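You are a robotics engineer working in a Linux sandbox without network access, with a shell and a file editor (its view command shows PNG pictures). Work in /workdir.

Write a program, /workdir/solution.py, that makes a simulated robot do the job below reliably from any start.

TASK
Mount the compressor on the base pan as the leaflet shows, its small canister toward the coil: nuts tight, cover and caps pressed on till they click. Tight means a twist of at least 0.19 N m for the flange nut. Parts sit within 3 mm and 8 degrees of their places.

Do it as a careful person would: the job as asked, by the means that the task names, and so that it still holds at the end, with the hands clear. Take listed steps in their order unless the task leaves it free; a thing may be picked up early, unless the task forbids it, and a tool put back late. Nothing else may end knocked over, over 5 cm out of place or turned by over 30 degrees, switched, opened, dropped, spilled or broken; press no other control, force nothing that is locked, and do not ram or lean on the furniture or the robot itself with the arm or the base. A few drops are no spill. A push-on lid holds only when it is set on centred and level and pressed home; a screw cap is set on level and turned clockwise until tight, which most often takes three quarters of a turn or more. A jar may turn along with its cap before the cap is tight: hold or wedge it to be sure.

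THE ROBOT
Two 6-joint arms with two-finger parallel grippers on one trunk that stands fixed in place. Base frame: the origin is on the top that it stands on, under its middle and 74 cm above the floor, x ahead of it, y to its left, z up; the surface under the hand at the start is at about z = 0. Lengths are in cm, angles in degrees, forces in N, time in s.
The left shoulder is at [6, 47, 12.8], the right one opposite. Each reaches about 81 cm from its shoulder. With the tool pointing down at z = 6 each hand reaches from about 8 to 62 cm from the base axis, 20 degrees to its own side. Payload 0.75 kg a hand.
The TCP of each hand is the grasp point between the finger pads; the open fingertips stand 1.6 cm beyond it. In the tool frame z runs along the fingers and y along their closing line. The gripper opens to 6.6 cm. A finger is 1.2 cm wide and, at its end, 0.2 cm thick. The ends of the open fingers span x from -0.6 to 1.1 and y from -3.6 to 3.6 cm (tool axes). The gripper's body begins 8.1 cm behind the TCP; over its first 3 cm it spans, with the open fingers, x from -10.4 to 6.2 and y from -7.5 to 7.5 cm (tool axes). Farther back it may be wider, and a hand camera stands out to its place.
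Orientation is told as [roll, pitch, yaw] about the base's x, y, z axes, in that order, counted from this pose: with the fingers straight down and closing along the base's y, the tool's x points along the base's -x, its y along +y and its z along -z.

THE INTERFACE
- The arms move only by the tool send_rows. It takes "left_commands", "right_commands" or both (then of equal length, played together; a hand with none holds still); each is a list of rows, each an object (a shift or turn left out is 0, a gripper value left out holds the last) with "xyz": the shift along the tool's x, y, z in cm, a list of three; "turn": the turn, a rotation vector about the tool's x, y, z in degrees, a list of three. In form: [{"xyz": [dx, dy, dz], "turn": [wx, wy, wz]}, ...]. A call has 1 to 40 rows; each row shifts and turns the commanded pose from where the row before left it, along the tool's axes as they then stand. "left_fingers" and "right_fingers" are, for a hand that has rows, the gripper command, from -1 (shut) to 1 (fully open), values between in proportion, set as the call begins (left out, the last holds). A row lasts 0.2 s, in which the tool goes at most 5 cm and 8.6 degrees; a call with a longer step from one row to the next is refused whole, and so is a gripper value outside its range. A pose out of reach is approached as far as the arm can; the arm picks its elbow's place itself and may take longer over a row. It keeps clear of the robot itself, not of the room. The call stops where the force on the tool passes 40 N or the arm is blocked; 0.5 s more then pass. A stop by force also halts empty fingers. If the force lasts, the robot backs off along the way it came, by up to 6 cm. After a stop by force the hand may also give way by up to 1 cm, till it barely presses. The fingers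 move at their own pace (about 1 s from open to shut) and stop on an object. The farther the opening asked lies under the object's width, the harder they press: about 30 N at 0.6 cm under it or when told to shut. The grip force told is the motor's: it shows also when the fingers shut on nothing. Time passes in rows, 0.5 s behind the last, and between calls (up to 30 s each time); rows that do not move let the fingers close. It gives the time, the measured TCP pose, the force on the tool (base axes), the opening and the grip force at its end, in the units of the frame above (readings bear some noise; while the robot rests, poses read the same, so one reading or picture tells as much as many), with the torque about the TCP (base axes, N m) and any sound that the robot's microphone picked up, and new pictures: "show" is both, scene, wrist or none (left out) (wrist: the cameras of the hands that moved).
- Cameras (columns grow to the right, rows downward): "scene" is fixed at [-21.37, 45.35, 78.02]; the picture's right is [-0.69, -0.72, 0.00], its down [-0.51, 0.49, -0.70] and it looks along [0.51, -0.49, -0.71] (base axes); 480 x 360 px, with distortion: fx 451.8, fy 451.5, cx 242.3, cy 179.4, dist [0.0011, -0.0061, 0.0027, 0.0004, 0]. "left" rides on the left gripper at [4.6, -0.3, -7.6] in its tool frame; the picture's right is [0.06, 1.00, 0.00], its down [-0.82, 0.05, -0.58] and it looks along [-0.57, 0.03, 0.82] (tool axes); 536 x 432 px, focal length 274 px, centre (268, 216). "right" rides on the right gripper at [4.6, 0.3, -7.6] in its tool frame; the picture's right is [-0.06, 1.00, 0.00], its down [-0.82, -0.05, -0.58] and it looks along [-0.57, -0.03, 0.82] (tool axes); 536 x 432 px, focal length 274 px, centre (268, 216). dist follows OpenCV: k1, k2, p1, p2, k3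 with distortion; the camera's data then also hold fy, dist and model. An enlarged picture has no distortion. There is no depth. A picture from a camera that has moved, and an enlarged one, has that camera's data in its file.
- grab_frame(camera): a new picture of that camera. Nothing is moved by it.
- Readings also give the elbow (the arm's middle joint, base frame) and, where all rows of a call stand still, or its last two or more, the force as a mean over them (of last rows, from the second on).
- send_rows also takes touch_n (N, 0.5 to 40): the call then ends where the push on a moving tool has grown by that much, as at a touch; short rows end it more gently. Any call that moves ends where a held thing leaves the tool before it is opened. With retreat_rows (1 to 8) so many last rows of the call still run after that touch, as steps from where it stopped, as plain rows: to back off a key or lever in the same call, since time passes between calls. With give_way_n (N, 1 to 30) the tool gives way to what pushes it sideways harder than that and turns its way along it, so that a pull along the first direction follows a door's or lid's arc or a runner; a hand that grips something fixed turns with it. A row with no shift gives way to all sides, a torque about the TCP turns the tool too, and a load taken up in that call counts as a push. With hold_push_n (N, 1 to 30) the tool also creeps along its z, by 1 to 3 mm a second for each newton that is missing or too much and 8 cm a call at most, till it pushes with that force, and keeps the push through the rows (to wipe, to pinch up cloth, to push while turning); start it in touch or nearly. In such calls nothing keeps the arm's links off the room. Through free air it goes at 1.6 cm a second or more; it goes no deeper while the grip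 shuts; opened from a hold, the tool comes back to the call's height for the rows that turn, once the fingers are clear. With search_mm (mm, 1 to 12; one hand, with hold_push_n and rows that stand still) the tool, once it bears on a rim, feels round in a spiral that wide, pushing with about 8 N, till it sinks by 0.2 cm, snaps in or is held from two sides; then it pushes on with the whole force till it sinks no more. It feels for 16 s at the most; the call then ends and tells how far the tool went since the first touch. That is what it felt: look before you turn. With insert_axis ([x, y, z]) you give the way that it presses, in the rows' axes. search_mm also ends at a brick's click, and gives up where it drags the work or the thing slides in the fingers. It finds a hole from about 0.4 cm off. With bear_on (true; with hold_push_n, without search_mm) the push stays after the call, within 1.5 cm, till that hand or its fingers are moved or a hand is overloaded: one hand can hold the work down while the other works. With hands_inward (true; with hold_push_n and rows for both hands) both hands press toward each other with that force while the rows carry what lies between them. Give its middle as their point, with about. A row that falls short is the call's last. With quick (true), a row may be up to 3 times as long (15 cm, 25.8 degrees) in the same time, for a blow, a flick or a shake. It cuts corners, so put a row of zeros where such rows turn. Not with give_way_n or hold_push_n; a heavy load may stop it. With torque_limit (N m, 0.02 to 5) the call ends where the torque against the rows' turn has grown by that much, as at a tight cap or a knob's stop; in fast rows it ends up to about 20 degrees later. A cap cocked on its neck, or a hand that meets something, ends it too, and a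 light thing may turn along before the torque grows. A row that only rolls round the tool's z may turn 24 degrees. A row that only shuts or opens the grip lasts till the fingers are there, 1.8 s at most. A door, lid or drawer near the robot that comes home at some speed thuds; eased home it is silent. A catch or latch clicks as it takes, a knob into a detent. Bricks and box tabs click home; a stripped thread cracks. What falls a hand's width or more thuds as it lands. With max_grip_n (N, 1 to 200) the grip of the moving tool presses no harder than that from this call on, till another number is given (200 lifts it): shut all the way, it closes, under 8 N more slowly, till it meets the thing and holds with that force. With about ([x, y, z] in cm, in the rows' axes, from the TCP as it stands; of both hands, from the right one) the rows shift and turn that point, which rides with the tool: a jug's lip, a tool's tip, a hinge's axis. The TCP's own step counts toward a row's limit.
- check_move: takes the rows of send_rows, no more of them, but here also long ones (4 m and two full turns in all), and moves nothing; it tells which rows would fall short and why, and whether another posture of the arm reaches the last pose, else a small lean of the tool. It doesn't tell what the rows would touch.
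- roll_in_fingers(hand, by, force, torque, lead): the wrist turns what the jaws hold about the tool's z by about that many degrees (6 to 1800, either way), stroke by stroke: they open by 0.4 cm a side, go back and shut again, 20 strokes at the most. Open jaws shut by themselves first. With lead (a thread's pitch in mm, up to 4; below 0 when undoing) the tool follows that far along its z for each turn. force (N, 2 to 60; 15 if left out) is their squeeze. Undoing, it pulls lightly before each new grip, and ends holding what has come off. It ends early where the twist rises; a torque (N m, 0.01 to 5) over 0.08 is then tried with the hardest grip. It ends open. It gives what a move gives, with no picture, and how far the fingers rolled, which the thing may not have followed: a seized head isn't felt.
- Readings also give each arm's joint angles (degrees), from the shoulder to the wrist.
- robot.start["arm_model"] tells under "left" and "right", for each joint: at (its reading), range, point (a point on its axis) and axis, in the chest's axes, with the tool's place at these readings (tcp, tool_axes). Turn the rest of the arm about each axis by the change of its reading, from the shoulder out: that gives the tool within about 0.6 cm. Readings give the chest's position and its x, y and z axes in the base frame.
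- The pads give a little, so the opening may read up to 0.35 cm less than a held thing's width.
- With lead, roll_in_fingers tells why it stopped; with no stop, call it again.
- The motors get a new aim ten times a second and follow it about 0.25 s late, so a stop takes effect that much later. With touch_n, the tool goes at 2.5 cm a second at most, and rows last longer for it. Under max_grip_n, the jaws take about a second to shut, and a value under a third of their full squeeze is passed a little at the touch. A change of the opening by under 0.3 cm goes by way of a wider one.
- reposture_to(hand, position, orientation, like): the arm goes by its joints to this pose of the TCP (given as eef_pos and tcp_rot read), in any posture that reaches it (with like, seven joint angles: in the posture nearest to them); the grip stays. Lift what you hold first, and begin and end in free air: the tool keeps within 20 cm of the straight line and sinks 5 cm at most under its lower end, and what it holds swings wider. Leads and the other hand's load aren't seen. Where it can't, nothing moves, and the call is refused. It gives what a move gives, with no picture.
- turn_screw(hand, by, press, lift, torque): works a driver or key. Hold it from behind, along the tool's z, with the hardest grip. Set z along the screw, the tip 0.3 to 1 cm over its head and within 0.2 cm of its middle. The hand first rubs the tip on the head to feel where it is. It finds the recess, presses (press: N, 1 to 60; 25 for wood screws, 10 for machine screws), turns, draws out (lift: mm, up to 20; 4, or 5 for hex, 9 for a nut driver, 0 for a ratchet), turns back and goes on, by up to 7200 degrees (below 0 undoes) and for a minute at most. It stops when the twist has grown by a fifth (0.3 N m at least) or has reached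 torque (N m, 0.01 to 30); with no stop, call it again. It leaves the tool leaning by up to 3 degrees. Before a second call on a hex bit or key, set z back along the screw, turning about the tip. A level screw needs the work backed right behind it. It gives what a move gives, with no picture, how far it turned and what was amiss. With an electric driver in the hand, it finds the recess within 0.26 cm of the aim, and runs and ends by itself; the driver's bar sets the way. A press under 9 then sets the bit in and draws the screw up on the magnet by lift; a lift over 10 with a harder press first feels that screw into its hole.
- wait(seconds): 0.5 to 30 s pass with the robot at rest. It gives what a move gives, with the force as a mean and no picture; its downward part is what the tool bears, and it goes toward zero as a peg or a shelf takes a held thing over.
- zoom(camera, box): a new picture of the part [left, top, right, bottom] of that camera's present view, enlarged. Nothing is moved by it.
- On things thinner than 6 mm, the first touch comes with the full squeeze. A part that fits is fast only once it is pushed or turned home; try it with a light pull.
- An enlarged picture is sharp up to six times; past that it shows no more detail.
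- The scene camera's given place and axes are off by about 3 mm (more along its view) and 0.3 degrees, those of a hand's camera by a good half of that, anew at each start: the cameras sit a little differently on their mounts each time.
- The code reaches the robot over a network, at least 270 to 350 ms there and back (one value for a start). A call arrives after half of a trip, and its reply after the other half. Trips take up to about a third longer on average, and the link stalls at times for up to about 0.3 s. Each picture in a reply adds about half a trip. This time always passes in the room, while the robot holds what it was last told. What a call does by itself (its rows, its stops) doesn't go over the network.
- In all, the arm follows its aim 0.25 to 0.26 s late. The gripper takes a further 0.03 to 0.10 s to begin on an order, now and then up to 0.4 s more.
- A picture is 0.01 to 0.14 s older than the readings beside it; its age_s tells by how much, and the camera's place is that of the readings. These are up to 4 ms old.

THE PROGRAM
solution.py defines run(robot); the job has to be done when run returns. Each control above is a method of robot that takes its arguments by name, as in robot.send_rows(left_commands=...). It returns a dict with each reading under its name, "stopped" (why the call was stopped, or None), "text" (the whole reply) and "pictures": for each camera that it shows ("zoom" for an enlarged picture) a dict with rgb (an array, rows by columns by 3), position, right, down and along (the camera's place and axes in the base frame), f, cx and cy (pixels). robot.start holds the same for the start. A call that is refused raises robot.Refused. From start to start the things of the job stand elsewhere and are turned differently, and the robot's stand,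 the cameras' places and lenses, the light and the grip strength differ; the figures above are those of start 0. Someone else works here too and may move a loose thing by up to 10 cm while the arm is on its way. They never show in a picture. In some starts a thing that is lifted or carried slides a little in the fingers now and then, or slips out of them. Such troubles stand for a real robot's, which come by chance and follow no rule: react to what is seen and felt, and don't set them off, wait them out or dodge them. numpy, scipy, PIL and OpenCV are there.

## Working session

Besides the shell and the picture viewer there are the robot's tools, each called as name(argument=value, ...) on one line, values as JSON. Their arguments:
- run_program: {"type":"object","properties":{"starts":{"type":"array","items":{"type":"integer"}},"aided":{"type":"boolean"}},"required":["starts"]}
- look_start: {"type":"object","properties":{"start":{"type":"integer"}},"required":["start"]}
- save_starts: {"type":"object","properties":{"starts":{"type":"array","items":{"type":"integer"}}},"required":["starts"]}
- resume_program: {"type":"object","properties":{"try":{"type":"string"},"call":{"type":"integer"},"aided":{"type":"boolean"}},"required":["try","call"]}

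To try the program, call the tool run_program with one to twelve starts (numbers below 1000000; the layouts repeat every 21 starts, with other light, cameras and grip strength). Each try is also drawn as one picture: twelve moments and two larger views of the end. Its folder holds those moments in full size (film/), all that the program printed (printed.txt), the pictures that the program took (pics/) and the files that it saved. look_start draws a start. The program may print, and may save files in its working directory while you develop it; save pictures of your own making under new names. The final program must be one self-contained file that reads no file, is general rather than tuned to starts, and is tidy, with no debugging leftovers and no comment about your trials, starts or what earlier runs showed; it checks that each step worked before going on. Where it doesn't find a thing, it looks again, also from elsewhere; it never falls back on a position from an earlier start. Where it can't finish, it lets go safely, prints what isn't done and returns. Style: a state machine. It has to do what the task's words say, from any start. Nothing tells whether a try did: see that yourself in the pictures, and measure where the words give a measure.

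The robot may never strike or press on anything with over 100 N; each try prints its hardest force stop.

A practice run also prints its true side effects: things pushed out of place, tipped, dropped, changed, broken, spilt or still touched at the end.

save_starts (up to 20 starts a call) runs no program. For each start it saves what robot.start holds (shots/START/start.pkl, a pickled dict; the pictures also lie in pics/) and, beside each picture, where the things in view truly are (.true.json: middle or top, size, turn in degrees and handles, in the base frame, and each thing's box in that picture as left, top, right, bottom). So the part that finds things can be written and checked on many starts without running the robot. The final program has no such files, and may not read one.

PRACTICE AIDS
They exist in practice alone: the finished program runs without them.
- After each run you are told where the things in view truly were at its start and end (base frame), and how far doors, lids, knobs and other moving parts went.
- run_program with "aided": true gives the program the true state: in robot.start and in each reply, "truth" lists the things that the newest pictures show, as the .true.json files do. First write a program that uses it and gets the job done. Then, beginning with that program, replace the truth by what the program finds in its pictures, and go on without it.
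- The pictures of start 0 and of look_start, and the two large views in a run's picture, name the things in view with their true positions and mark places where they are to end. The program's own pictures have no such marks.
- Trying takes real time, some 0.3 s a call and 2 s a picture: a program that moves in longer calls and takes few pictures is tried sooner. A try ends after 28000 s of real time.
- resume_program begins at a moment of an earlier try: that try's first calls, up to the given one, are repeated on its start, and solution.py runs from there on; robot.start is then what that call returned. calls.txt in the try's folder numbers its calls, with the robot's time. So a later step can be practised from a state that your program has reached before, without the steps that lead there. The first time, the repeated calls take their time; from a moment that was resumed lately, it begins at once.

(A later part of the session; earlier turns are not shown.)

```bash
cd /workdir && wc -l src/*.py && cat src/a_geometry.py src/b_fit.py
```

```text
  169 src/a_geometry.py
  231 src/b_fit.py
  154 src/c_models.py
  248 src/d_arm.py
   80 src/e_estimate.py
  336 src/f_scene.py
  211 src/g_plan.py
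  321 src/h_job.py
 1750 total
"""Mounts a compressor on its base pan with two soft-jointed arms.

Lengths are in cm and angles in degrees, unless a name says otherwise. A pose is a 4 x 4 matrix.
The arms' readings are off by millimetres and degrees, so the program calibrates both arms from
its own pictures and measures each part and each seat from close by before it acts on them.
"""
import copy
import itertools
import re
from collections import Counter
from dataclasses import dataclass

import cv2
import numpy as np
from scipy import ndimage
from scipy.linalg import block_diag
from scipy.spatial import ConvexHull

HANDS = ("left", "right")
ORIGIN, UP = np.zeros(3), np.array([0.0, 0.0, 1.0])


# ---------------------------------------------------------------- poses

def rotation(vector):
    return cv2.Rodrigues(np.radians(np.asarray(vector, float)))[0]


def rotation_vector(matrix):
    skew = np.array([matrix[2, 1] - matrix[1, 2], matrix[0, 2] - matrix[2, 0], matrix[1, 0] - matrix[0, 1]]) / 2
    sine, cosine = np.linalg.norm(skew), (np.trace(matrix[:3, :3]) - 1) / 2
    if cosine < -0.9:
        return np.degrees(cv2.Rodrigues(np.array(matrix[:3, :3]))[0].ravel())
    return skew * np.degrees(np.arctan2(sine, cosine) / max(sine, 1e-15))


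def frame(place=(0, 0, 0), axes=np.eye(3)):
    pose = np.eye(4)
    pose[:3, :3], pose[:3, 3] = axes[:3, :3], place
    return pose


def shift(x=0.0, y=0.0, z=0.0):
    return frame((x, y, z))


def turn(x=0.0, y=0.0, z=0.0):
    return frame(axes=rotation((x, y, z)))


def inverse(pose):
    return frame(-pose[:3, 3] @ pose[:3, :3], pose[:3, :3].T)


def apply(pose, points):
    return np.asarray(points, float) @ pose[:3, :3].T + pose[:3, 3]


def small_pose(step):
    """The pose for a step of three shifts and a rotation vector."""
    return frame(step[:3], rotation(step[3:]))


def step_of(pose):
    return np.r_[pose[:3, 3], rotation_vector(pose)]


def nudge(pose, step):
    """A pose shifted along, and turned in its place about, the axes that it is given in."""
    return frame(pose[:3, 3] + step[:3], rotation(step[3:]) @ pose[:3, :3])


def gap(start, end):
    """The nudge that leads from one pose to another."""
    return np.r_[end[:3, 3] - start[:3, 3], rotation_vector(end[:3, :3] @ start[:3, :3].T)]


def twice(pose):
    """The matrix that carries a step from a pose's axes into those that the pose is given in."""
    return np.kron(np.eye(2), pose[:3, :3])


def wrap(angle, period=360.0):
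    return (angle + period / 2) % period - period / 2


def bearing(vector):
    return np.degrees(np.arctan2(vector[1], vector[0]))


def yaw_of(pose):
    return bearing(pose[:3, 0])


def tilt_of(pose):
    return np.degrees(np.arccos(np.clip(pose[2, 2], -1, 1)))


def upright(place, yaw=0.0):
    return frame(place, rotation((0, 0, yaw)))


def apart(a, b):
    """The distance between two places as seen from above."""
    return float(np.hypot(a[0] - b[0], a[1] - b[1]))


def camera_of(picture):
    left, _, right = np.linalg.svd(np.array([picture["right"], picture["down"], picture["along"]]).T)
    return frame(picture["position"], left @ right)


def circle(radius, z=0.0, x=0.0, y=0.0, count=20):
    angles = np.arange(count) * 2 * np.pi / count
    return np.c_[x + radius * np.cos(angles), y + radius * np.sin(angles), np.full(count, z)]


def rectangle(x0, x1, y0, y1, z):
    return np.array([[x0, y0, z], [x1, y0, z], [x1, y1, z], [x0, y1, z]], float)


def cylinder(radius, z0, z1, x=0.0, y=0.0, count=16):
    return np.r_[circle(radius, z0, x, y, count), circle(radius, z1, x, y, count)]


def box(x0, x1, y0, y1, z0, z1):
    return np.r_[rectangle(x0, x1, y0, y1, z0), rectangle(x0, x1, y0, y1, z1)]


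def swollen(corners, margin):
    return (corners[:, None] + box(*(-margin, margin) * 3)).reshape(-1, 3)


def skin(corners, spacing):
    """Points all over the surface of a convex body."""
    count = int(2 * np.ptp(corners, axis=0).max() / spacing) + 1
    shares = np.array([(i, j, count - i - j) for i in range(count + 1) for j in range(count + 1 - i)]) / count
    points = (shares @ corners[ConvexHull(corners).simplices]).reshape(-1, 3)
    return np.r_[corners, points[np.unique(np.rint(points / spacing), axis=0, return_index=True)[1]]]


class Solid:
    """A convex body, given by its corners."""

    def __init__(self, corners):
        hull = ConvexHull(corners)
        self.corners, self.planes = hull.points[hull.vertices], np.unique(hull.equations.round(6), axis=0)
        self.middle = self.corners.mean(axis=0)
        self.radius = np.linalg.norm(self.corners - self.middle, axis=1).max()

    def at(self, pose):
        moved, normals = copy.copy(self), self.planes[:, :3] @ pose[:3, :3].T
        moved.corners, moved.middle = apply(pose, self.corners), apply(pose, self.middle)
        moved.planes = np.c_[normals, self.planes[:, 3] - normals @ pose[:3, 3]]
        return moved

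    def distance(self, points):
        """A lower bound of each point's distance; it is below zero inside."""
        return (points @ self.planes[:, :3].T + self.planes[:, 3]).max(axis=-1)

    def hides(self, points, eye, margin=-0.02):
        start = points @ self.planes[:, :3].T + self.planes[:, 3] - margin
        slope = (eye - points) @ self.planes[:, :3].T
        crossing = -start / np.where(slope == 0, 1e-12, slope)
        enter = np.where(slope < 0, crossing, 0).max(axis=1)
        leave = np.where(slope >= 0, crossing, 1).min(axis=1)
        return enter < leave


# ---------------------------------------------------------------- fitting shapes to pictures

class Shape:
    """The edges by which a thing shows in a picture, and the solids that it is made of."""

    def __init__(self, spacing=0.1):
        self.spacing = spacing
        self.points = self.tangents = self.facings = np.zeros((0, 3))
        self.barrels, self.solids = [], []

    def add(self, points, tangents, facings=0.0):
        self.points, self.tangents = np.r_[self.points, points], np.r_[self.tangents, tangents]
        self.facings = np.r_[self.facings, facings * np.ones_like(points)]
        return self

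    def ring(self, radius, z, x=0.0, y=0.0, side=0):
        """A level circle; with a side of 1 or -1 only its near or its far half shows."""
        outward = circle(1.0, count=max(16, int(2 * np.pi * radius / self.spacing)))
        return self.add(radius * outward + (x, y, z), np.cross(UP, outward), side * outward)

    def line(self, start, end, count=0):
        start, way = np.array(start, float), np.subtract(end, start)
        length = np.linalg.norm(way)
        count = count or max(3, int(length / self.spacing))
        return self.add(start + np.outer((np.arange(count) + 1) / (count + 1), way), np.tile(way / length, (count, 1)))

    def loop(self, corners):
        for start, end in zip(corners, np.roll(corners, 1, axis=0)):
            self.line(start, end)
        return self

    def barrel(self, radius, z0, z1, x=0.0, y=0.0):
        """An upright cylinder that shows by its two sides."""
        self.barrels.append((radius, z0, z1, x, y))
        return self.solid(cylinder(radius, z0, z1, x, y))

    def solid(self, corners):
        self.solids.append(Solid(corners))
        return self

    def edges(self, eye):
        """The points and tangents of the edges that are seen from a place."""
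        facing = (self.facings * (eye - self.points)).sum(axis=1) >= 0
        points, tangents = [self.points[facing]], [self.tangents[facing]]
        for radius, z0, z1, x, y in self.barrels:
            heights = np.linspace(z0, z1, max(3, int((z1 - z0) / self.spacing / 2)) + 2)[1:-1]
            distance = apart(eye, (x, y))
            for side in (-1, 1) if distance > radius + 0.12 * abs(eye[2] - z1) else ():
                angle = np.arctan2(eye[1] - y, eye[0] - x) + side * np.arccos(radius / distance)
                points.append([x + radius * np.cos(angle), y + radius * np.sin(angle), 0] + np.outer(heights, UP))
                tangents.append(np.tile(UP, (len(heights), 1)))
        points, tangents = np.concatenate(points), np.concatenate(tangents)
        seen = np.ones(len(points), bool)
        for solid in self.solids:
            seen &= ~solid.hides(points, eye)
        return points[seen], tangents[seen]


@dataclass
class Stance:
    """How an arm stood when its camera took a picture."""
    arm: "Arm"
    joints: np.ndarray
    load: float

    @property
    def camera(self):
        return self.arm.true_frames(self.joints, self.load)[-1] @ self.arm.mount


class View(Stance):
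    """A picture of a hand's camera, with what is known to stand in front of things in it."""

    def __init__(self, picture, arm):
        super().__init__(arm, arm.joints, arm.load)
        self.stance = Stance(arm, self.joints, self.load)
        self.rgb = np.asarray(picture["rgb"], np.float32)
        self.smooth = cv2.GaussianBlur(self.rgb, (0, 0), 0.8)
        self.f, self.centre = picture["f"], np.array([picture["cx"], picture["cy"]]) - 0.5
        self.clear = np.zeros(self.rgb.shape[:2], np.uint8)
        self.clear[2:-2, 2:-2] = 1
        self.blockers = []

    def project(self, points):
        return self.centre + self.f * points[..., :2] / np.maximum(points[..., 2:], 0.3)

    def on_level(self, pixels, z):
        """Where the rays of some pixels come down to a height."""
        flat, camera = (np.asarray(pixels, float) - self.centre) / self.f, self.camera
        rays = np.concatenate([flat, np.ones_like(flat[..., :1])], axis=-1) @ camera[:3, :3].T
        return camera[:3, 3] + rays * (z - camera[2, 3]) / np.minimum(rays[..., 2:], -1e-3)

    def hide(self, corners):
        """Masks a convex body, given by its corners in the camera's frame."""
        ahead, behind = corners[corners[:, 2] > 0.5], corners[corners[:, 2] <= 0.5][:, None]
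        if len(ahead):
            cut = ahead + (behind - ahead) * (0.5 - ahead[:, 2:]) / (behind - ahead)[..., 2:]
            pixels = self.project(np.r_[ahead, cut.reshape(-1, 3)])
            cv2.fillConvexPoly(self.clear, cv2.convexHull(pixels.round().astype(np.int32)), 0)

    @staticmethod
    def at(image, pixels):
        index = np.rint(pixels).astype(int)
        return image[index[..., 1].clip(0, image.shape[0] - 1), index[..., 0].clip(0, image.shape[1] - 1)]

    def trace(self, shape, pose):
        """A shape's edges at a pose in the camera's frame: points, pixels and normals."""
        points, tangents = shape.edges(inverse(pose)[:3, 3])
        points, tangents = apply(pose, points), tangents @ pose[:3, :3].T
        seen = points[:, 2] > 1
        for solid in self.blockers:
            seen &= ~solid.hides(points, np.zeros(3), 0.06)
        pixels = self.project(points[seen])
        along = self.project(points[seen] + 0.01 * tangents[seen]) - pixels
        return points[seen], pixels, along[:, ::-1] * (1, -1) / (np.linalg.norm(along, axis=1, keepdims=True) + 1e-12)

    def edge_maps(self, cell):
        """How much each pixel looks like an edge, for each of twelve directions."""
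        blur = max(0.8, cell / 2)
        image = cv2.GaussianBlur(self.rgb, (0, 0), blur)
        gx, gy = (cv2.Sobel(image, cv2.CV_32F, *axis) * (blur + 0.5) / 8 for axis in ((1, 0), (0, 1)))
        xx, xy, yy = ((a * b).sum(axis=2) for a, b in ((gx, gx), (gx, gy), (gy, gy)))
        maps = []
        for angle in np.arange(12) * np.pi / 12:
            c, s = np.float32(np.cos(angle)), np.float32(np.sin(angle))
            share = (c * c * xx + 2 * c * s * xy + s * s * yy) / (xx + yy + 1e-3)
            maps.append(np.where(self.clear, share ** 4 * (xx + yy) / (xx + yy + 60), np.float32(0.25)))
        return np.array(maps)

    def variants(self, shape, pose, steps, cell):
        """Those of some nudges of a pose that differ in more than their place in the picture."""
        marks = shape.points[::1 + len(shape.points) // 20]
        ray, poses, looks = apply(pose, marks).mean(axis=0), [], np.full((1, len(marks), 2), np.inf)
        for step in steps:
            variant = nudge(pose, step)
            middle = apply(variant, marks).mean(axis=0)
            variant = frame(ray * (middle @ ray) / (ray @ ray) - middle) @ variant
            look = self.project(apply(variant, marks))
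            if np.square(looks - look).mean(axis=(1, 2)).min() > cell ** 2:
                poses, looks = poses + [variant], np.r_[looks, [look]]
        return poses

    def search(self, shape, guesses, covariance, keep):
        """Slides variants of each guess across the picture; gives the best matches, each with its guess."""
        steps = np.random.default_rng(0).multivariate_normal(np.zeros(6), 1.5 * covariance, 20 + 400 // len(guesses))
        steps[0] = 0
        scatter = self.project(np.array([apply(nudge(guesses[0], step), shape.points.mean(axis=0)) for step in steps]))
        span = np.clip(2.5 * scatter.std(axis=0).max(), 3, 150)
        cell = max(1.0, span / 18)
        ticks = np.arange(-np.ceil(span / cell), np.ceil(span / cell) + 1) * cell
        offsets = np.stack(np.meshgrid(ticks, ticks), axis=-1).reshape(-1, 2)
        maps, found = self.edge_maps(cell), []
        for guess in guesses:
            for pose in self.variants(shape, guess, steps, cell):
                points, pixels, normals = self.trace(shape, pose)
                if len(points) < 8:
                    continue
                some = slice(None, None, 1 + len(points) // 150)
                layer = np.rint(np.arctan2(normals[some, 1], normals[some, 0]) * 12 / np.pi).astype(int) % 12
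                index = np.rint(pixels[some] + offsets[:, None]).astype(int)
                scores = maps[layer, index[..., 1].clip(0, maps.shape[1] - 1), index[..., 0].clip(0, maps.shape[2] - 1)]
                scores = scores.mean(axis=1) - 0.03 * (offsets ** 2).sum(axis=1) / span ** 2
                found.append((scores.max(), shift(*offsets[scores.argmax()] * points[:, 2].mean() / self.f) @ pose, guess))
        return [match[1:] for match in sorted(found, key=lambda match: -match[0])[:keep]]

    def nearest_edges(self, pixels, normals, reach):
        """How far along its normal each pixel lies from an edge, and how clear that edge is."""
        steps = np.arange(-reach - 2, reach + 3)
        along = normals[:, ::-1] * (1, -1)
        profile = 0
        for side in (-1.5, 0, 1.5):
            grid = (pixels + side * along)[:, None] + steps[:, None] * normals[:, None]
            profile = profile + cv2.remap(self.smooth, grid.astype(np.float32), None, cv2.INTER_LINEAR,
                                          borderMode=cv2.BORDER_REPLICATE) / 3
        slope = np.linalg.norm(profile[:, 2:] - profile[:, :-2], axis=2) / 2
        before, here, after = slope[:, :-2], slope[:, 1:-1], slope[:, 2:]
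        merit = (here >= before) * (here > after) * np.sqrt(here) * np.exp(-(steps[2:-2] / reach) ** 2)
        best = np.arange(len(pixels)), merit.argmax(axis=1)
        bend = np.minimum(before[best] - 2 * here[best] + after[best], -1e-6)
        offsets = steps[2:-2][best[1]] + np.clip((before[best] - after[best]) / (2 * bend), -0.5, 0.5)
        return offsets, (merit[best] > 0) * here[best] ** 2 / (here[best] ** 2 + 9)

    def refine(self, shape, pose, guess, covariance):
        """Draws a pose onto the picture's edges, while its covariance holds it to the guess."""
        firmness = np.linalg.inv(covariance)
        scale = self.f / max(apply(pose, shape.points.mean(axis=0))[2], 3)
        noise = max(0.5, 0.009 * scale)
        for width in (10, 7, 5, 4, 3, 3, 3):
            points, pixels, normals = self.trace(shape, pose)
            shown = self.at(self.clear, pixels) > 0
            if shown.sum() < 8:
                return Fit(self.stance, pose, guess)
            points, pixels, normals = points[shown], pixels[shown], normals[shown]
            offsets, clarity = self.nearest_edges(pixels, normals, int(np.ceil(width * noise)))
            pull = np.c_[normals, -(normals * points[:, :2]).sum(axis=1) / points[:, 2]] * self.f / points[:, 2:]
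            slopes = np.c_[pull, np.radians(np.cross(points - pose[:3, 3], pull))]
            worth = min(1.0, 30 / len(points), shape.spacing * scale / 3) / noise ** 2
            strain, step = firmness @ gap(pose, guess), np.zeros(6)
            for _ in range(5):
                weights = worth * clarity / (1 + ((offsets - slopes @ step) / (0.35 * width * noise)) ** 2) ** 2
                normal, right = slopes.T @ (weights[:, None] * slopes), slopes.T @ (weights * offsets)
                step = np.linalg.solve(normal + firmness, right + strain)
            pose = nudge(pose, step)
        quality = np.mean(clarity * (np.abs(offsets - slopes @ step) < 2 * noise))
        whole = len(shape.edges(inverse(pose)[:3, 3])[0])
        return Fit(self.stance, pose, guess, quality, len(points) / max(whole, len(points)), normal, right - normal @ step)

    def fit(self, shape, guesses, covariance, keep=4):
        """The best fit of a shape near any of some poses in the camera's frame."""
        fits = [self.refine(shape, pose, guess, covariance) for pose, guess in self.search(shape, guesses, covariance, keep)]
        return max(fits, key=lambda fit: fit.quality * np.sqrt(fit.shown), default=Fit(self.stance, guesses[0], guesses[0]))


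@dataclass
class Fit:
    """A shape's pose in a camera's frame, with the normal equations that the edges give for it."""
    stance: Stance
    pose: np.ndarray
    guess: np.ndarray
    quality: float = 0.0
    shown: float = 0.0
    normal: np.ndarray = None
    right: np.ndarray = None

    def shows(self, kind):
        return self.quality > kind.least_quality and self.shown > 0.25

    def or_better(self, other, lead):
        return other if other.quality > self.quality + lead else self
```

```bash
cd /workdir && cat src/c_models.py src/d_arm.py
```

```text
# ---------------------------------------------------------------- the things of the job

FEET = [apply(turn(z=angle), (5.8, 0, 0)) for angle in (60, 180, 300)]
STUDS = [foot + (-2, 0, 0) for foot in FEET]
PAN_FLOOR, STUD_TOP, FOOT_THICKNESS, PIPE_TOP = 0.3, 3.2, 0.26, 12.8
SHELL_PIPE, CANISTER_PIPE = 1.93, 4.66
FINGERTIP = 1.65
PINCH = np.array([0.25, 0.0, FINGERTIP - 0.45])


def pan_shape():
    shape = Shape(0.25).loop(rectangle(-10, 10, -12, 12, 0)).loop(rectangle(-10, 10, -12, 12, 1.4))
    shape.loop(rectangle(-9.71, 9.71, -11.71, 11.71, 1.4)).solid(box(-10, 10, -12, 12, 0, PAN_FLOOR))
    for wall in ((-10, -9.71, -12, 12), (9.71, 10, -12, 12), (-10, 10, -12, -11.71), (-10, 10, 11.71, 12)):
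        shape.solid(box(*wall, 0, 1.4))
    shape.loop(rectangle(7, 9.5, -9.7, 9.7, 7.55)).line((7, -9.7, 0.57), (7, 9.7, 0.57))
    shape.solid(box(7, 9.5, -9.7, 9.7, 0.57, 7.55)).solid(box(7.9, 8.6, -11.2, 11.2, 1, 7))
    for x, y, _ in STUDS:
        shape.barrel(0.395, PAN_FLOOR, 3.0, x, y)
    return shape


def studs_shape(studs):
    shape = Shape(0.05)
    for x, y, _ in studs:
        shape.ring(0.305, STUD_TOP, x, y).ring(0.395, 3.0, x, y).barrel(0.395, PAN_FLOOR, 3.0, x, y)
    return shape


def pipes_shape():
    """The top of the compressor's shell, with both pipes."""
    shape = Shape(0.1).barrel(2.77, 7.7, 8.87).ring(2.77, 8.87)
    shape.spacing = 0.05
    for x, radius in ((SHELL_PIPE, 0.39), (CANISTER_PIPE, 0.485)):
        shape.ring(radius - 0.15, PIPE_TOP, x).barrel(radius, 9.4, PIPE_TOP - 0.15, x)
    shape.spacing = 0.1
    return shape


def crown_shape():
    """The compressor's top with its terminal block."""
    shape = pipes_shape().loop(rectangle(-1.71, 0.5, -2.05, 2.05, 9.77)).solid(box(-1.71, 0.5, -2.05, 2.05, 8.9, 9.77))
    return shape.ring(0.97, 10.09, -0.6, 0.9).ring(0.69, 10.0, -0.6, -1.15).solid(cylinder(0.4, 10.3, 10.9, -0.6, -1.15, 6))


def compressor_shape():
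    shape = crown_shape().ring(2.83, FOOT_THICKNESS).barrel(2.71, 0.5, 7.4).barrel(1.36, 4, 8.3, CANISTER_PIPE)
    for x, y, _ in FEET:
        leg = turn(z=bearing((x, y)))
        shape.ring(0.5, FOOT_THICKNESS, x, y).ring(1.28, FOOT_THICKNESS, x, y)
        shape.solid(cylinder(1.28, 0, FOOT_THICKNESS, x, y)).solid(apply(leg, box(0, 4.95, -0.85, 0.85, 0, FOOT_THICKNESS + 0.05)))
        for side in (-0.9, 0.9):
            shape.line(*apply(leg, [(2.9, side, FOOT_THICKNESS), (4.7, side, FOOT_THICKNESS)]))
    return shape


def rack_shape():
    shape = Shape(0.2).loop(rectangle(-1.8, 1.8, -7.5, 7.5, 0.8)).solid(box(-1.8, 1.8, -7.5, 7.5, 0, 0.8))
    for y in (-5, 0, 5):
        shape.ring(0.35, 1.45, 0, y).solid(cylinder(0.35, 0.8, 1.45, 0, y))
    for y in (-7.5, 7.5) * 3:  # the short ends weigh as much as the long sides
        shape.line((-1.8, y, 0.8), (1.8, y, 0.8))
    return shape


def leaflet_shape():
    sheet = np.array([(0, -21, 0.1), (0, 21, 0.1), (14.7, 21, 26.5), (14.7, -21, 26.5)])
    return Shape(0.5).loop(sheet).solid(np.r_[sheet, rectangle(0, 19.3, -21, 21, 0)])


def drum_shape(radius, foot, shoulder):
    """A cylinder's outline."""
    return Shape(0.05).ring(radius, foot, side=1).barrel(radius, foot, shoulder).ring(radius, shoulder, side=-1)


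def nut_shape():
    edge, top = circle(0.762, 0.92, count=6), circle(0.693, 1.0, count=6)
    shape = Shape(0.05).ring(0.892, 0.11).ring(0.851, 0.15).loop(edge).loop(top).ring(0.47, 1.0)
    return shape.solid(np.r_[edge * (1, 1, 0), edge, top]).solid(cylinder(0.872, 0, 0.13))


def cover_shape():
    bottom, top = rectangle(-1.48, 1.48, -2.42, 2.42, 0), rectangle(-1.48, 1.48, -2.42, 2.42, 2.34)
    shape = Shape(0.1).loop(bottom).loop(top).solid(np.r_[bottom, top])
    for start, end in zip(bottom, top):
        shape.line(start, end, 7)
    return shape


def fingers_shape(width):
    shape = Shape(0.05)
    for side in (-1, 1):
        def place(x, y, z):
            return x, side * (width / 2 + 0.02 + y), z

        shape.line(place(-0.226, 0, FINGERTIP), place(0.729, 0, FINGERTIP))
        shape.line(place(-0.226, 0, FINGERTIP), place(-1.274, 0.269, -1.5))
        shape.line(place(0.729, 0.33, FINGERTIP), place(1.285, 1.4, -1))
    return shape


def finger_corners(width):
    """The corners of the convex pieces of both fingers, in the tool's frame."""
    tip, knuckle = rectangle(-0.25, 0.76, 0, 0.36, FINGERTIP), rectangle(-1.85, 1.8, 0.3, 2.3, -3)
    root, slide = rectangle(-2.9, 2.7, 0.55, 2.7, -4.7), rectangle(-2.9, 2.7, 0.55, 2.7, -7)
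    return [piece * (1, side, 1) + (0, side * width / 2, 0)
            for piece in (np.r_[tip, knuckle], np.r_[knuckle, root, slide]) for side in (-1, 1)]


@dataclass(eq=False)
class Kind:
    """A kind of thing. Its frame has its origin under its middle, and the fingers' tips hold it so high over that."""
    name: str
    shape: Shape
    colour: str
    width: float
    height: float
    hold: float = 0.0
    period: float = 0.0
    load: float = 0.0
    least_quality: float = 0.5


GROMMET = Kind("grommet", drum_shape(1.187, 0.1, 1.52).ring(1.12, 1.6, side=1).ring(0.51, 1.6), "dark", 2.37, 1.6, 0.5)
NUT = Kind("flange nut", nut_shape(), "brass", 1.4, 1.0, 0.42, 60, least_quality=0.4)
PROTECTOR = Kind("overload protector", drum_shape(0.742, 0.1, 1.3), "pale", 1.47, 1.4, 0.58)
BLUE_CAP = Kind("blue cap", drum_shape(0.81, 0, 1.39).ring(0.71, 1.49, side=1), "blue", 1.62, 1.5, 0.5)
RED_CAP = Kind("red cap", drum_shape(0.71, 0, 1.39).ring(0.61, 1.49, side=1), "red", 1.42, 1.5, 0.5)
COVER = Kind("terminal cover", cover_shape(), "grey", 4.85, 2.4, 1.0, 180)
COMPRESSOR = Kind("compressor", compressor_shape(), "grey", 5.6, PIPE_TOP, 6.3, 360, load=4.0, least_quality=0.43)
PAN = Kind("base pan", pan_shape(), "grey", 24, 7.8, period=360)
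RACK = Kind("nut rack", rack_shape(), "pale", 15, 1.45, least_quality=0.45)
LEAFLET = Kind("leaflet", leaflet_shape(), "pale", 42, 26.5)


@dataclass(eq=False)
class Seat:
    """Where a part belongs, in its host's frame. It first meets the host at the mouth's height above that."""
    kind: Kind
    host: Kind
    pose: np.ndarray
    mouth: float = 0.0
    landmark: Shape = None
    threaded: bool = False
    clicks: bool = False


SEATS = [*(Seat(GROMMET, PAN, frame(stud + 0.45 * UP), 2.75, studs_shape([stud])) for stud in STUDS),
         Seat(COMPRESSOR, PAN, shift(-2, 0, 2.05), 1.15, studs_shape(STUDS)),
         *(Seat(NUT, PAN, frame(stud + 2.31 * UP), 1.15, studs_shape([stud]), threaded=True) for stud in STUDS),
         Seat(PROTECTOR, COMPRESSOR, shift(-0.6, 0.9, 9.7), 0.42, crown_shape()),
         Seat(COVER, COMPRESSOR, shift(-0.6, 0, 9.25), 1.5, crown_shape(), clicks=True),
         Seat(BLUE_CAP, COMPRESSOR, shift(CANISTER_PIPE, 0, 11.7), 1.1, pipes_shape(), clicks=True),
         Seat(RED_CAP, COMPRESSOR, shift(SHELL_PIPE, 0, 11.7), 1.1, pipes_shape(), clicks=True)]
# ---------------------------------------------------------------- the arms

SHOULDERS = {"left": np.array([6.0, 47.0, 12.76]), "right": np.array([6.0, -47.0, 12.76])}
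LINKS = ((0, 0, 0), (0, 0, 0), (6, 0, 30), (0, 0, 30), (0, 0, 0), (0, 0, 0))
JOINT_AXES = (2, 1, 1, 2, 1, 2)
HAND_LENGTH = 19.94
STIFFNESS = np.radians([43, 265, 227, 78, 37, 10.4])  # N m for each degree that a joint's command leads
JOINT_RANGE = np.array([[-170, -100, 26, -120, 12, -171], [170, 68, 166, 120, 124, 171]])
# What may be amiss with an arm: its joints' zeros, its stand, its hand, its sag and its sag under a load.
ERROR_SPREAD = np.r_[1.2, 0.6, 0.6, 3.5, 2.5, 3.5, 0.7, 0.7, 0.4, 0.15, 0.15, 0.01,
                     0.06, 0.06, 0.1, 0.2, 0.2, 0.01, 0.2, 0.2, 0.3, 0.08, 0.08, 0.13]


def joint_frames(joints):
    """The frames of the six joints and of the tool, counted from the shoulder."""
    frames = [np.eye(4)]
    for link, axis, angle in zip(LINKS, JOINT_AXES, joints):
        frames.append(frames[-1] @ frame(link, rotation(np.eye(3)[axis] * angle)))
    return frames[1:] + [frames[-1] @ shift(z=HAND_LENGTH)]


def joints_at(tool):
    """The joint angles for a tool pose counted from the shoulder; beyond reach the arm points to it."""
    wrist = tool[:3, 3] - HAND_LENGTH * tool[:3, 2]
    upper, lower, crank = np.linalg.norm(LINKS[2]), LINKS[3][2], np.arctan2(LINKS[2][0], LINKS[2][2])
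    bend = np.arccos(np.clip((wrist @ wrist - upper ** 2 - lower ** 2) / (2 * upper * lower), -1, 0.985))
    stoop = np.arctan2(np.hypot(*wrist[:2]), wrist[2]) - np.arctan2(lower * np.sin(bend), upper + lower * np.cos(bend))
    hand = (rotation((0, 0, bearing(wrist))) @ rotation((0, np.degrees(stoop + bend), 0))).T @ tool[:3, :3]
    return np.degrees([np.arctan2(wrist[1], wrist[0]), stoop - crank, bend + crank, np.arctan2(hand[1, 2], hand[0, 2]),
                       np.arccos(np.clip(hand[2, 2], -1, 1)), np.arctan2(hand[2, 1], -hand[2, 0])])


def sag_at(joints, load):
    """How far each joint hangs beyond its command under the arm's weight and a load."""
    frames = joint_frames(joints)
    levers = np.diff([frames[index][:3, 3] @ frames[0][:3, 0] for index in (1, 2, 3, 6)]) / 30
    sag = np.zeros(6)
    sag[[1, 2, 4]] = np.array([[0.85, 0.71, 0.33], [0, 0.47, 0.07], [0, 0, 0.57]]) @ levers
    sag[[1, 2, 4]] += 0.3 * load * np.cumsum(levers[::-1])[::-1] / STIFFNESS[[1, 2, 4]]
    return sag


def play_at(joints, load):
    """How far each joint's command must lead before friction lets the joint move."""
    return np.array([0.29, 0.055 + 0.57 * sag_at(joints, load)[1], 0.57, 0.12, 0.14, 0.3])


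def rows_through(poses):
    """Rows that lead from the first pose through the others, in the figures that the robot keeps."""
    rows, reached = [], poses[0]
    for pose in poses[1:]:
        step = step_of(inverse(reached) @ pose)
        rows.append({"xyz": step[:3].round(2).tolist(), "turn": step[3:].round(1).tolist()})
        reached = reached @ small_pose(rows[-1]["xyz"] + rows[-1]["turn"])
    return rows


def poses_along(start, end, pace):
    """The tool's poses after each row of an even move of the joints."""
    for count in itertools.count(1):
        poses = [joint_frames(joints)[-1] for joints in np.linspace(start, end, count + 1)]
        steps = np.array([step_of(inverse(before) @ after) for before, after in zip(poses, poses[1:])])
        if (np.linalg.norm(steps.reshape(-1, 2, 3), axis=2) < (pace, 8.2)).all():
            return poses[1:]


class Arm:
    """One arm: its readings, its errors as far as they are known, and the slack that friction leaves."""

    def __init__(self, robot, hand):
        self.robot, self.hand, self.shoulder = robot, hand, SHOULDERS[hand]
        self.errors = np.zeros(len(ERROR_SPREAD))
        self.lead = self.slack = self.bias = np.zeros(6)
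        self.load, self.held, self.clicked = 0.0, None, False
        self.read(robot.start)
        self.read_mount()

    def read(self, reply):
        roll, pitch, yaw = reply[f"{self.hand}_tcp_rot"]
        place = np.array(reply[f"{self.hand}_eef_pos"]) - self.shoulder
        self.joints = joints_at(nudge(upright(place, yaw) @ turn(y=pitch) @ turn(x=roll) @ turn(y=180), self.bias))
        self.width, self.reply = reply[f"{self.hand}_gripper_width"], reply
        for sound in re.findall(r"\b(snap|click|pop)\b", reply["text"].partition("heard:")[2].partition("\n")[0]):
            self.clicked = sound != "pop"

    def read_mount(self):
        """Takes the camera's place on the hand, as the robot tells it, from the last reply."""
        picture = self.reply["pictures"][self.hand]
        self.lens = picture["f"], np.array([picture["cx"], picture["cy"]]), np.array(picture["rgb"].shape[1::-1])
        self.told_mount = inverse(frame(self.shoulder) @ joint_frames(self.joints)[-1]) @ camera_of(picture)
        self.mount = self.told_mount

    @property
    def holds(self):
        return self.held is not None and self.width > 0.5 * self.held.kind.width

    def held_solids(self):
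        return self.held.kind.shape.solids if self.held else []

    def picture(self, window=None):
        """A picture taken at rest. From here on the readings are made to agree with the place that it gives."""
        self.read(self.robot.wait(seconds=0.5))
        if window is None:
            picture = self.robot.grab_frame(camera=self.hand)["pictures"][self.hand]
        else:
            picture = self.robot.zoom(camera=self.hand, box=window)["pictures"]["zoom"]
        tool = frame(-self.shoulder) @ camera_of(picture) @ inverse(self.told_mount)
        self.bias, self.joints = self.bias + gap(joint_frames(self.joints)[-1], tool), joints_at(tool)
        return picture

    @staticmethod
    def bending(joints, load):
        """How far each joint gives way for a unit of each of the six errors of sag."""
        levers = np.sin(np.radians(np.cumsum(joints[[1, 2, 4]]) + (11, 0, 0)))
        own, borne = np.cumsum((levers * (1, 0.5, 0.15))[::-1])[::-1], np.cumsum(levers[::-1])[::-1] * load
        bending = np.zeros((6, 6))
        bending[[1, 2, 4]] = np.c_[np.diag(own), np.diag(borne)]
        return bending

    def true_frames(self, joints, load):
        stand = frame(self.shoulder) @ small_pose(self.errors[6:12])
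        frames = joint_frames(joints + self.errors[:6] + self.bending(joints, load) @ self.errors[18:])
        return [stand @ pose for pose in frames[:-1] + [frames[-1] @ small_pose(self.errors[12:18])]]

    def slopes(self, joints, load, point):
        """How each error nudges a frame at a point that rides with the hand."""
        frames = self.true_frames(joints, load)

        def about(pose):
            axes = pose[:3, :3]
            return np.block([[axes, np.radians(np.cross(axes.T, point - pose[:3, 3]).T)], [np.zeros((3, 3)), axes]])

        by_joint = np.array([about(pose)[:, 3 + axis] for pose, axis in zip(frames, JOINT_AXES)]).T
        return np.c_[by_joint, about(frame(self.shoulder)), about(frames[-1]), by_joint @ self.bending(joints, load)]

    @property
    def tool(self):
        return self.true_frames(self.joints, self.load)[-1]

    def joints_for(self, tool):
        """The readings at which the tool truly has a pose."""
        stand = frame(self.shoulder) @ small_pose(self.errors[6:12])
        joints = joints_at(inverse(stand) @ tool @ inverse(small_pose(self.errors[12:18]))) - self.errors[:6]
        return joints - self.bending(joints, self.load) @ self.errors[18:]

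    def posture(self, tool, lean=0):
        """The joint angles for a tool pose that leans outward, and the more so where it would be out of reach."""
        axis = np.cross(tool[:3, 3] - self.shoulder, UP) / apart(tool[:3, 3], self.shoulder)
        for angle in range(lean, lean + 46):
            joints = self.joints_for(nudge(tool, np.r_[ORIGIN, angle * axis]))
            if joints[2] > JOINT_RANGE[0, 2] and joints[4] < JOINT_RANGE[1, 4]:
                break
        return np.clip(joints, *JOINT_RANGE)

    def line(self, start, end):
        """The joint angles along a straight line."""
        step = step_of(inverse(start) @ end)
        count = 1 + int(max(np.linalg.norm(step[:3]) / 1.5, np.linalg.norm(step[3:]) / 7))
        return [self.joints_for(start @ small_pose(step * share)) for share in np.linspace(0, 1, count + 1)[1:]]

    @property
    def play(self):
        return play_at(self.joints, self.load)

    @property
    def command(self):
        """The joint angles that the motors are taken to aim at."""
        return self.joints - sag_at(self.joints, self.load) + self.slack

    def send(self, poses, slack=None, width=None, **options):
        """Leads the command through poses; tells whether all rows ran. The slack is that foreseen for their end."""
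        if width is not None:
            options[f"{self.hand}_fingers"] = float(np.clip(width / 3.3 - 1, -1, 1))
        rows = rows_through([joint_frames(self.command)[-1]] + poses)
        for first in range(0, len(rows), 40):
            self.read(self.robot.send_rows(**{f"{self.hand}_commands": rows[first:first + 40]}, **options))
            if self.reply["stopped"] or "out of reach" in self.reply["text"]:
                self.lead = self.slack = np.zeros(6)
                return False
        ahead = joints_at(poses[-1]) + sag_at(self.joints, self.load) - self.joints
        self.lead, self.slack = self.lead - self.slack + ahead, np.clip(ahead, -self.play, self.play)
        if slack is not None:
            self.slack = np.where(np.abs(slack) > 0.9 * self.play, slack, self.slack)
        return True

    def follow(self, path, pace=3.0, **options):
        """Goes through joint angles at up to so many cm a row."""
        poses, command, slack, play = [], self.command, self.slack, play_at(path[-1], self.load)
        for before, after in zip([self.joints] + path, path):
            slack = np.clip(slack + 10 * (after - before), -play, play)
            start, command = command, after - sag_at(after, self.load) + slack
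            poses += poses_along(start, command, pace)
        return self.send(poses, slack, **options)

    def glide(self, way, **options):
        """Shifts the tool without turning it, with the further shift that takes up the joints' play."""
        start, command = joint_frames(self.joints)[-1][:3, 3], joint_frames(self.command)[-1]
        poses, joints, play = [], self.joints, self.play
        for goal in np.linspace(start, start + way, 2 + int(np.linalg.norm(way) / 0.35))[1:]:
            for _ in range(20):
                aim = joints_at(command) + sag_at(joints, self.load)
                reached = np.clip(joints, aim - play, aim + play)
                command = frame(0.6 * (goal - joint_frames(reached)[-1][:3, 3])) @ command
            poses, joints = poses + [command], reached
        return self.send(poses, aim - joints, **options)

    def lower(self, point, place, step=0.25, leeway=0.0):
        """Steers a point of the tool's frame down to a place; gives how far above it the point is held up."""
        self.lead, way, lag = self.slack, place - apply(self.tool, point), 0.0
        while way[2] < -0.05 and lag < 0.2 + step / 2:
            aside = np.hypot(*way[:2]) + 1e-9
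            gain = 0 if lag > 0.12 else np.interp(aside - leeway, (0, 0.1, 0.4), (0, 0.045, 0.3)) / aside
            down, height = np.clip(-way[2], min(step, 0.15), step), -way[2]
            moved = self.glide(way * (gain, gain, 0) - down * UP)
            way = place - apply(self.tool, point)
            lag = max(0, lag + 0.7 * down - height - way[2]) if moved else np.inf
        return -way[2]

    def bring(self, point, place):
        return self.glide(place - apply(self.tool, point))

    def rise(self, height):
        tool, lifts = self.tool, np.arange(0.25, height + 0.1, 0.25)
        return self.follow([self.posture(shift(z=lift) @ tool) for lift in lifts])

    def open(self, width, **options):
        self.send([joint_frames(self.command)[-1]] * 2, width=width, **options)

    def let_go(self, width):
        self.open(width)
        if self.held:
            self.held.grip, self.held, self.load = None, None, 0.0

    def set_lead(self, lead, rows=3):
        commands = self.command + np.linspace(0, lead - self.lead, rows + 1)[1:]
        done = self.send([joint_frames(command)[-1] for command in commands])
        self.slack = np.clip(self.lead, -self.play, self.play)
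        return done

    def push(self, point, force):
        """Strains the joints just so that a point of the tool's frame pushes with a force."""
        torques = np.degrees(force @ self.slopes(self.joints, self.load, apply(self.tool, point))[:3, :6]) / 100
        return self.set_lead(torques / STIFFNESS + np.tanh(torques / 0.5) * self.play)

    def relax(self):
        return self.set_lead(np.zeros(6))
```

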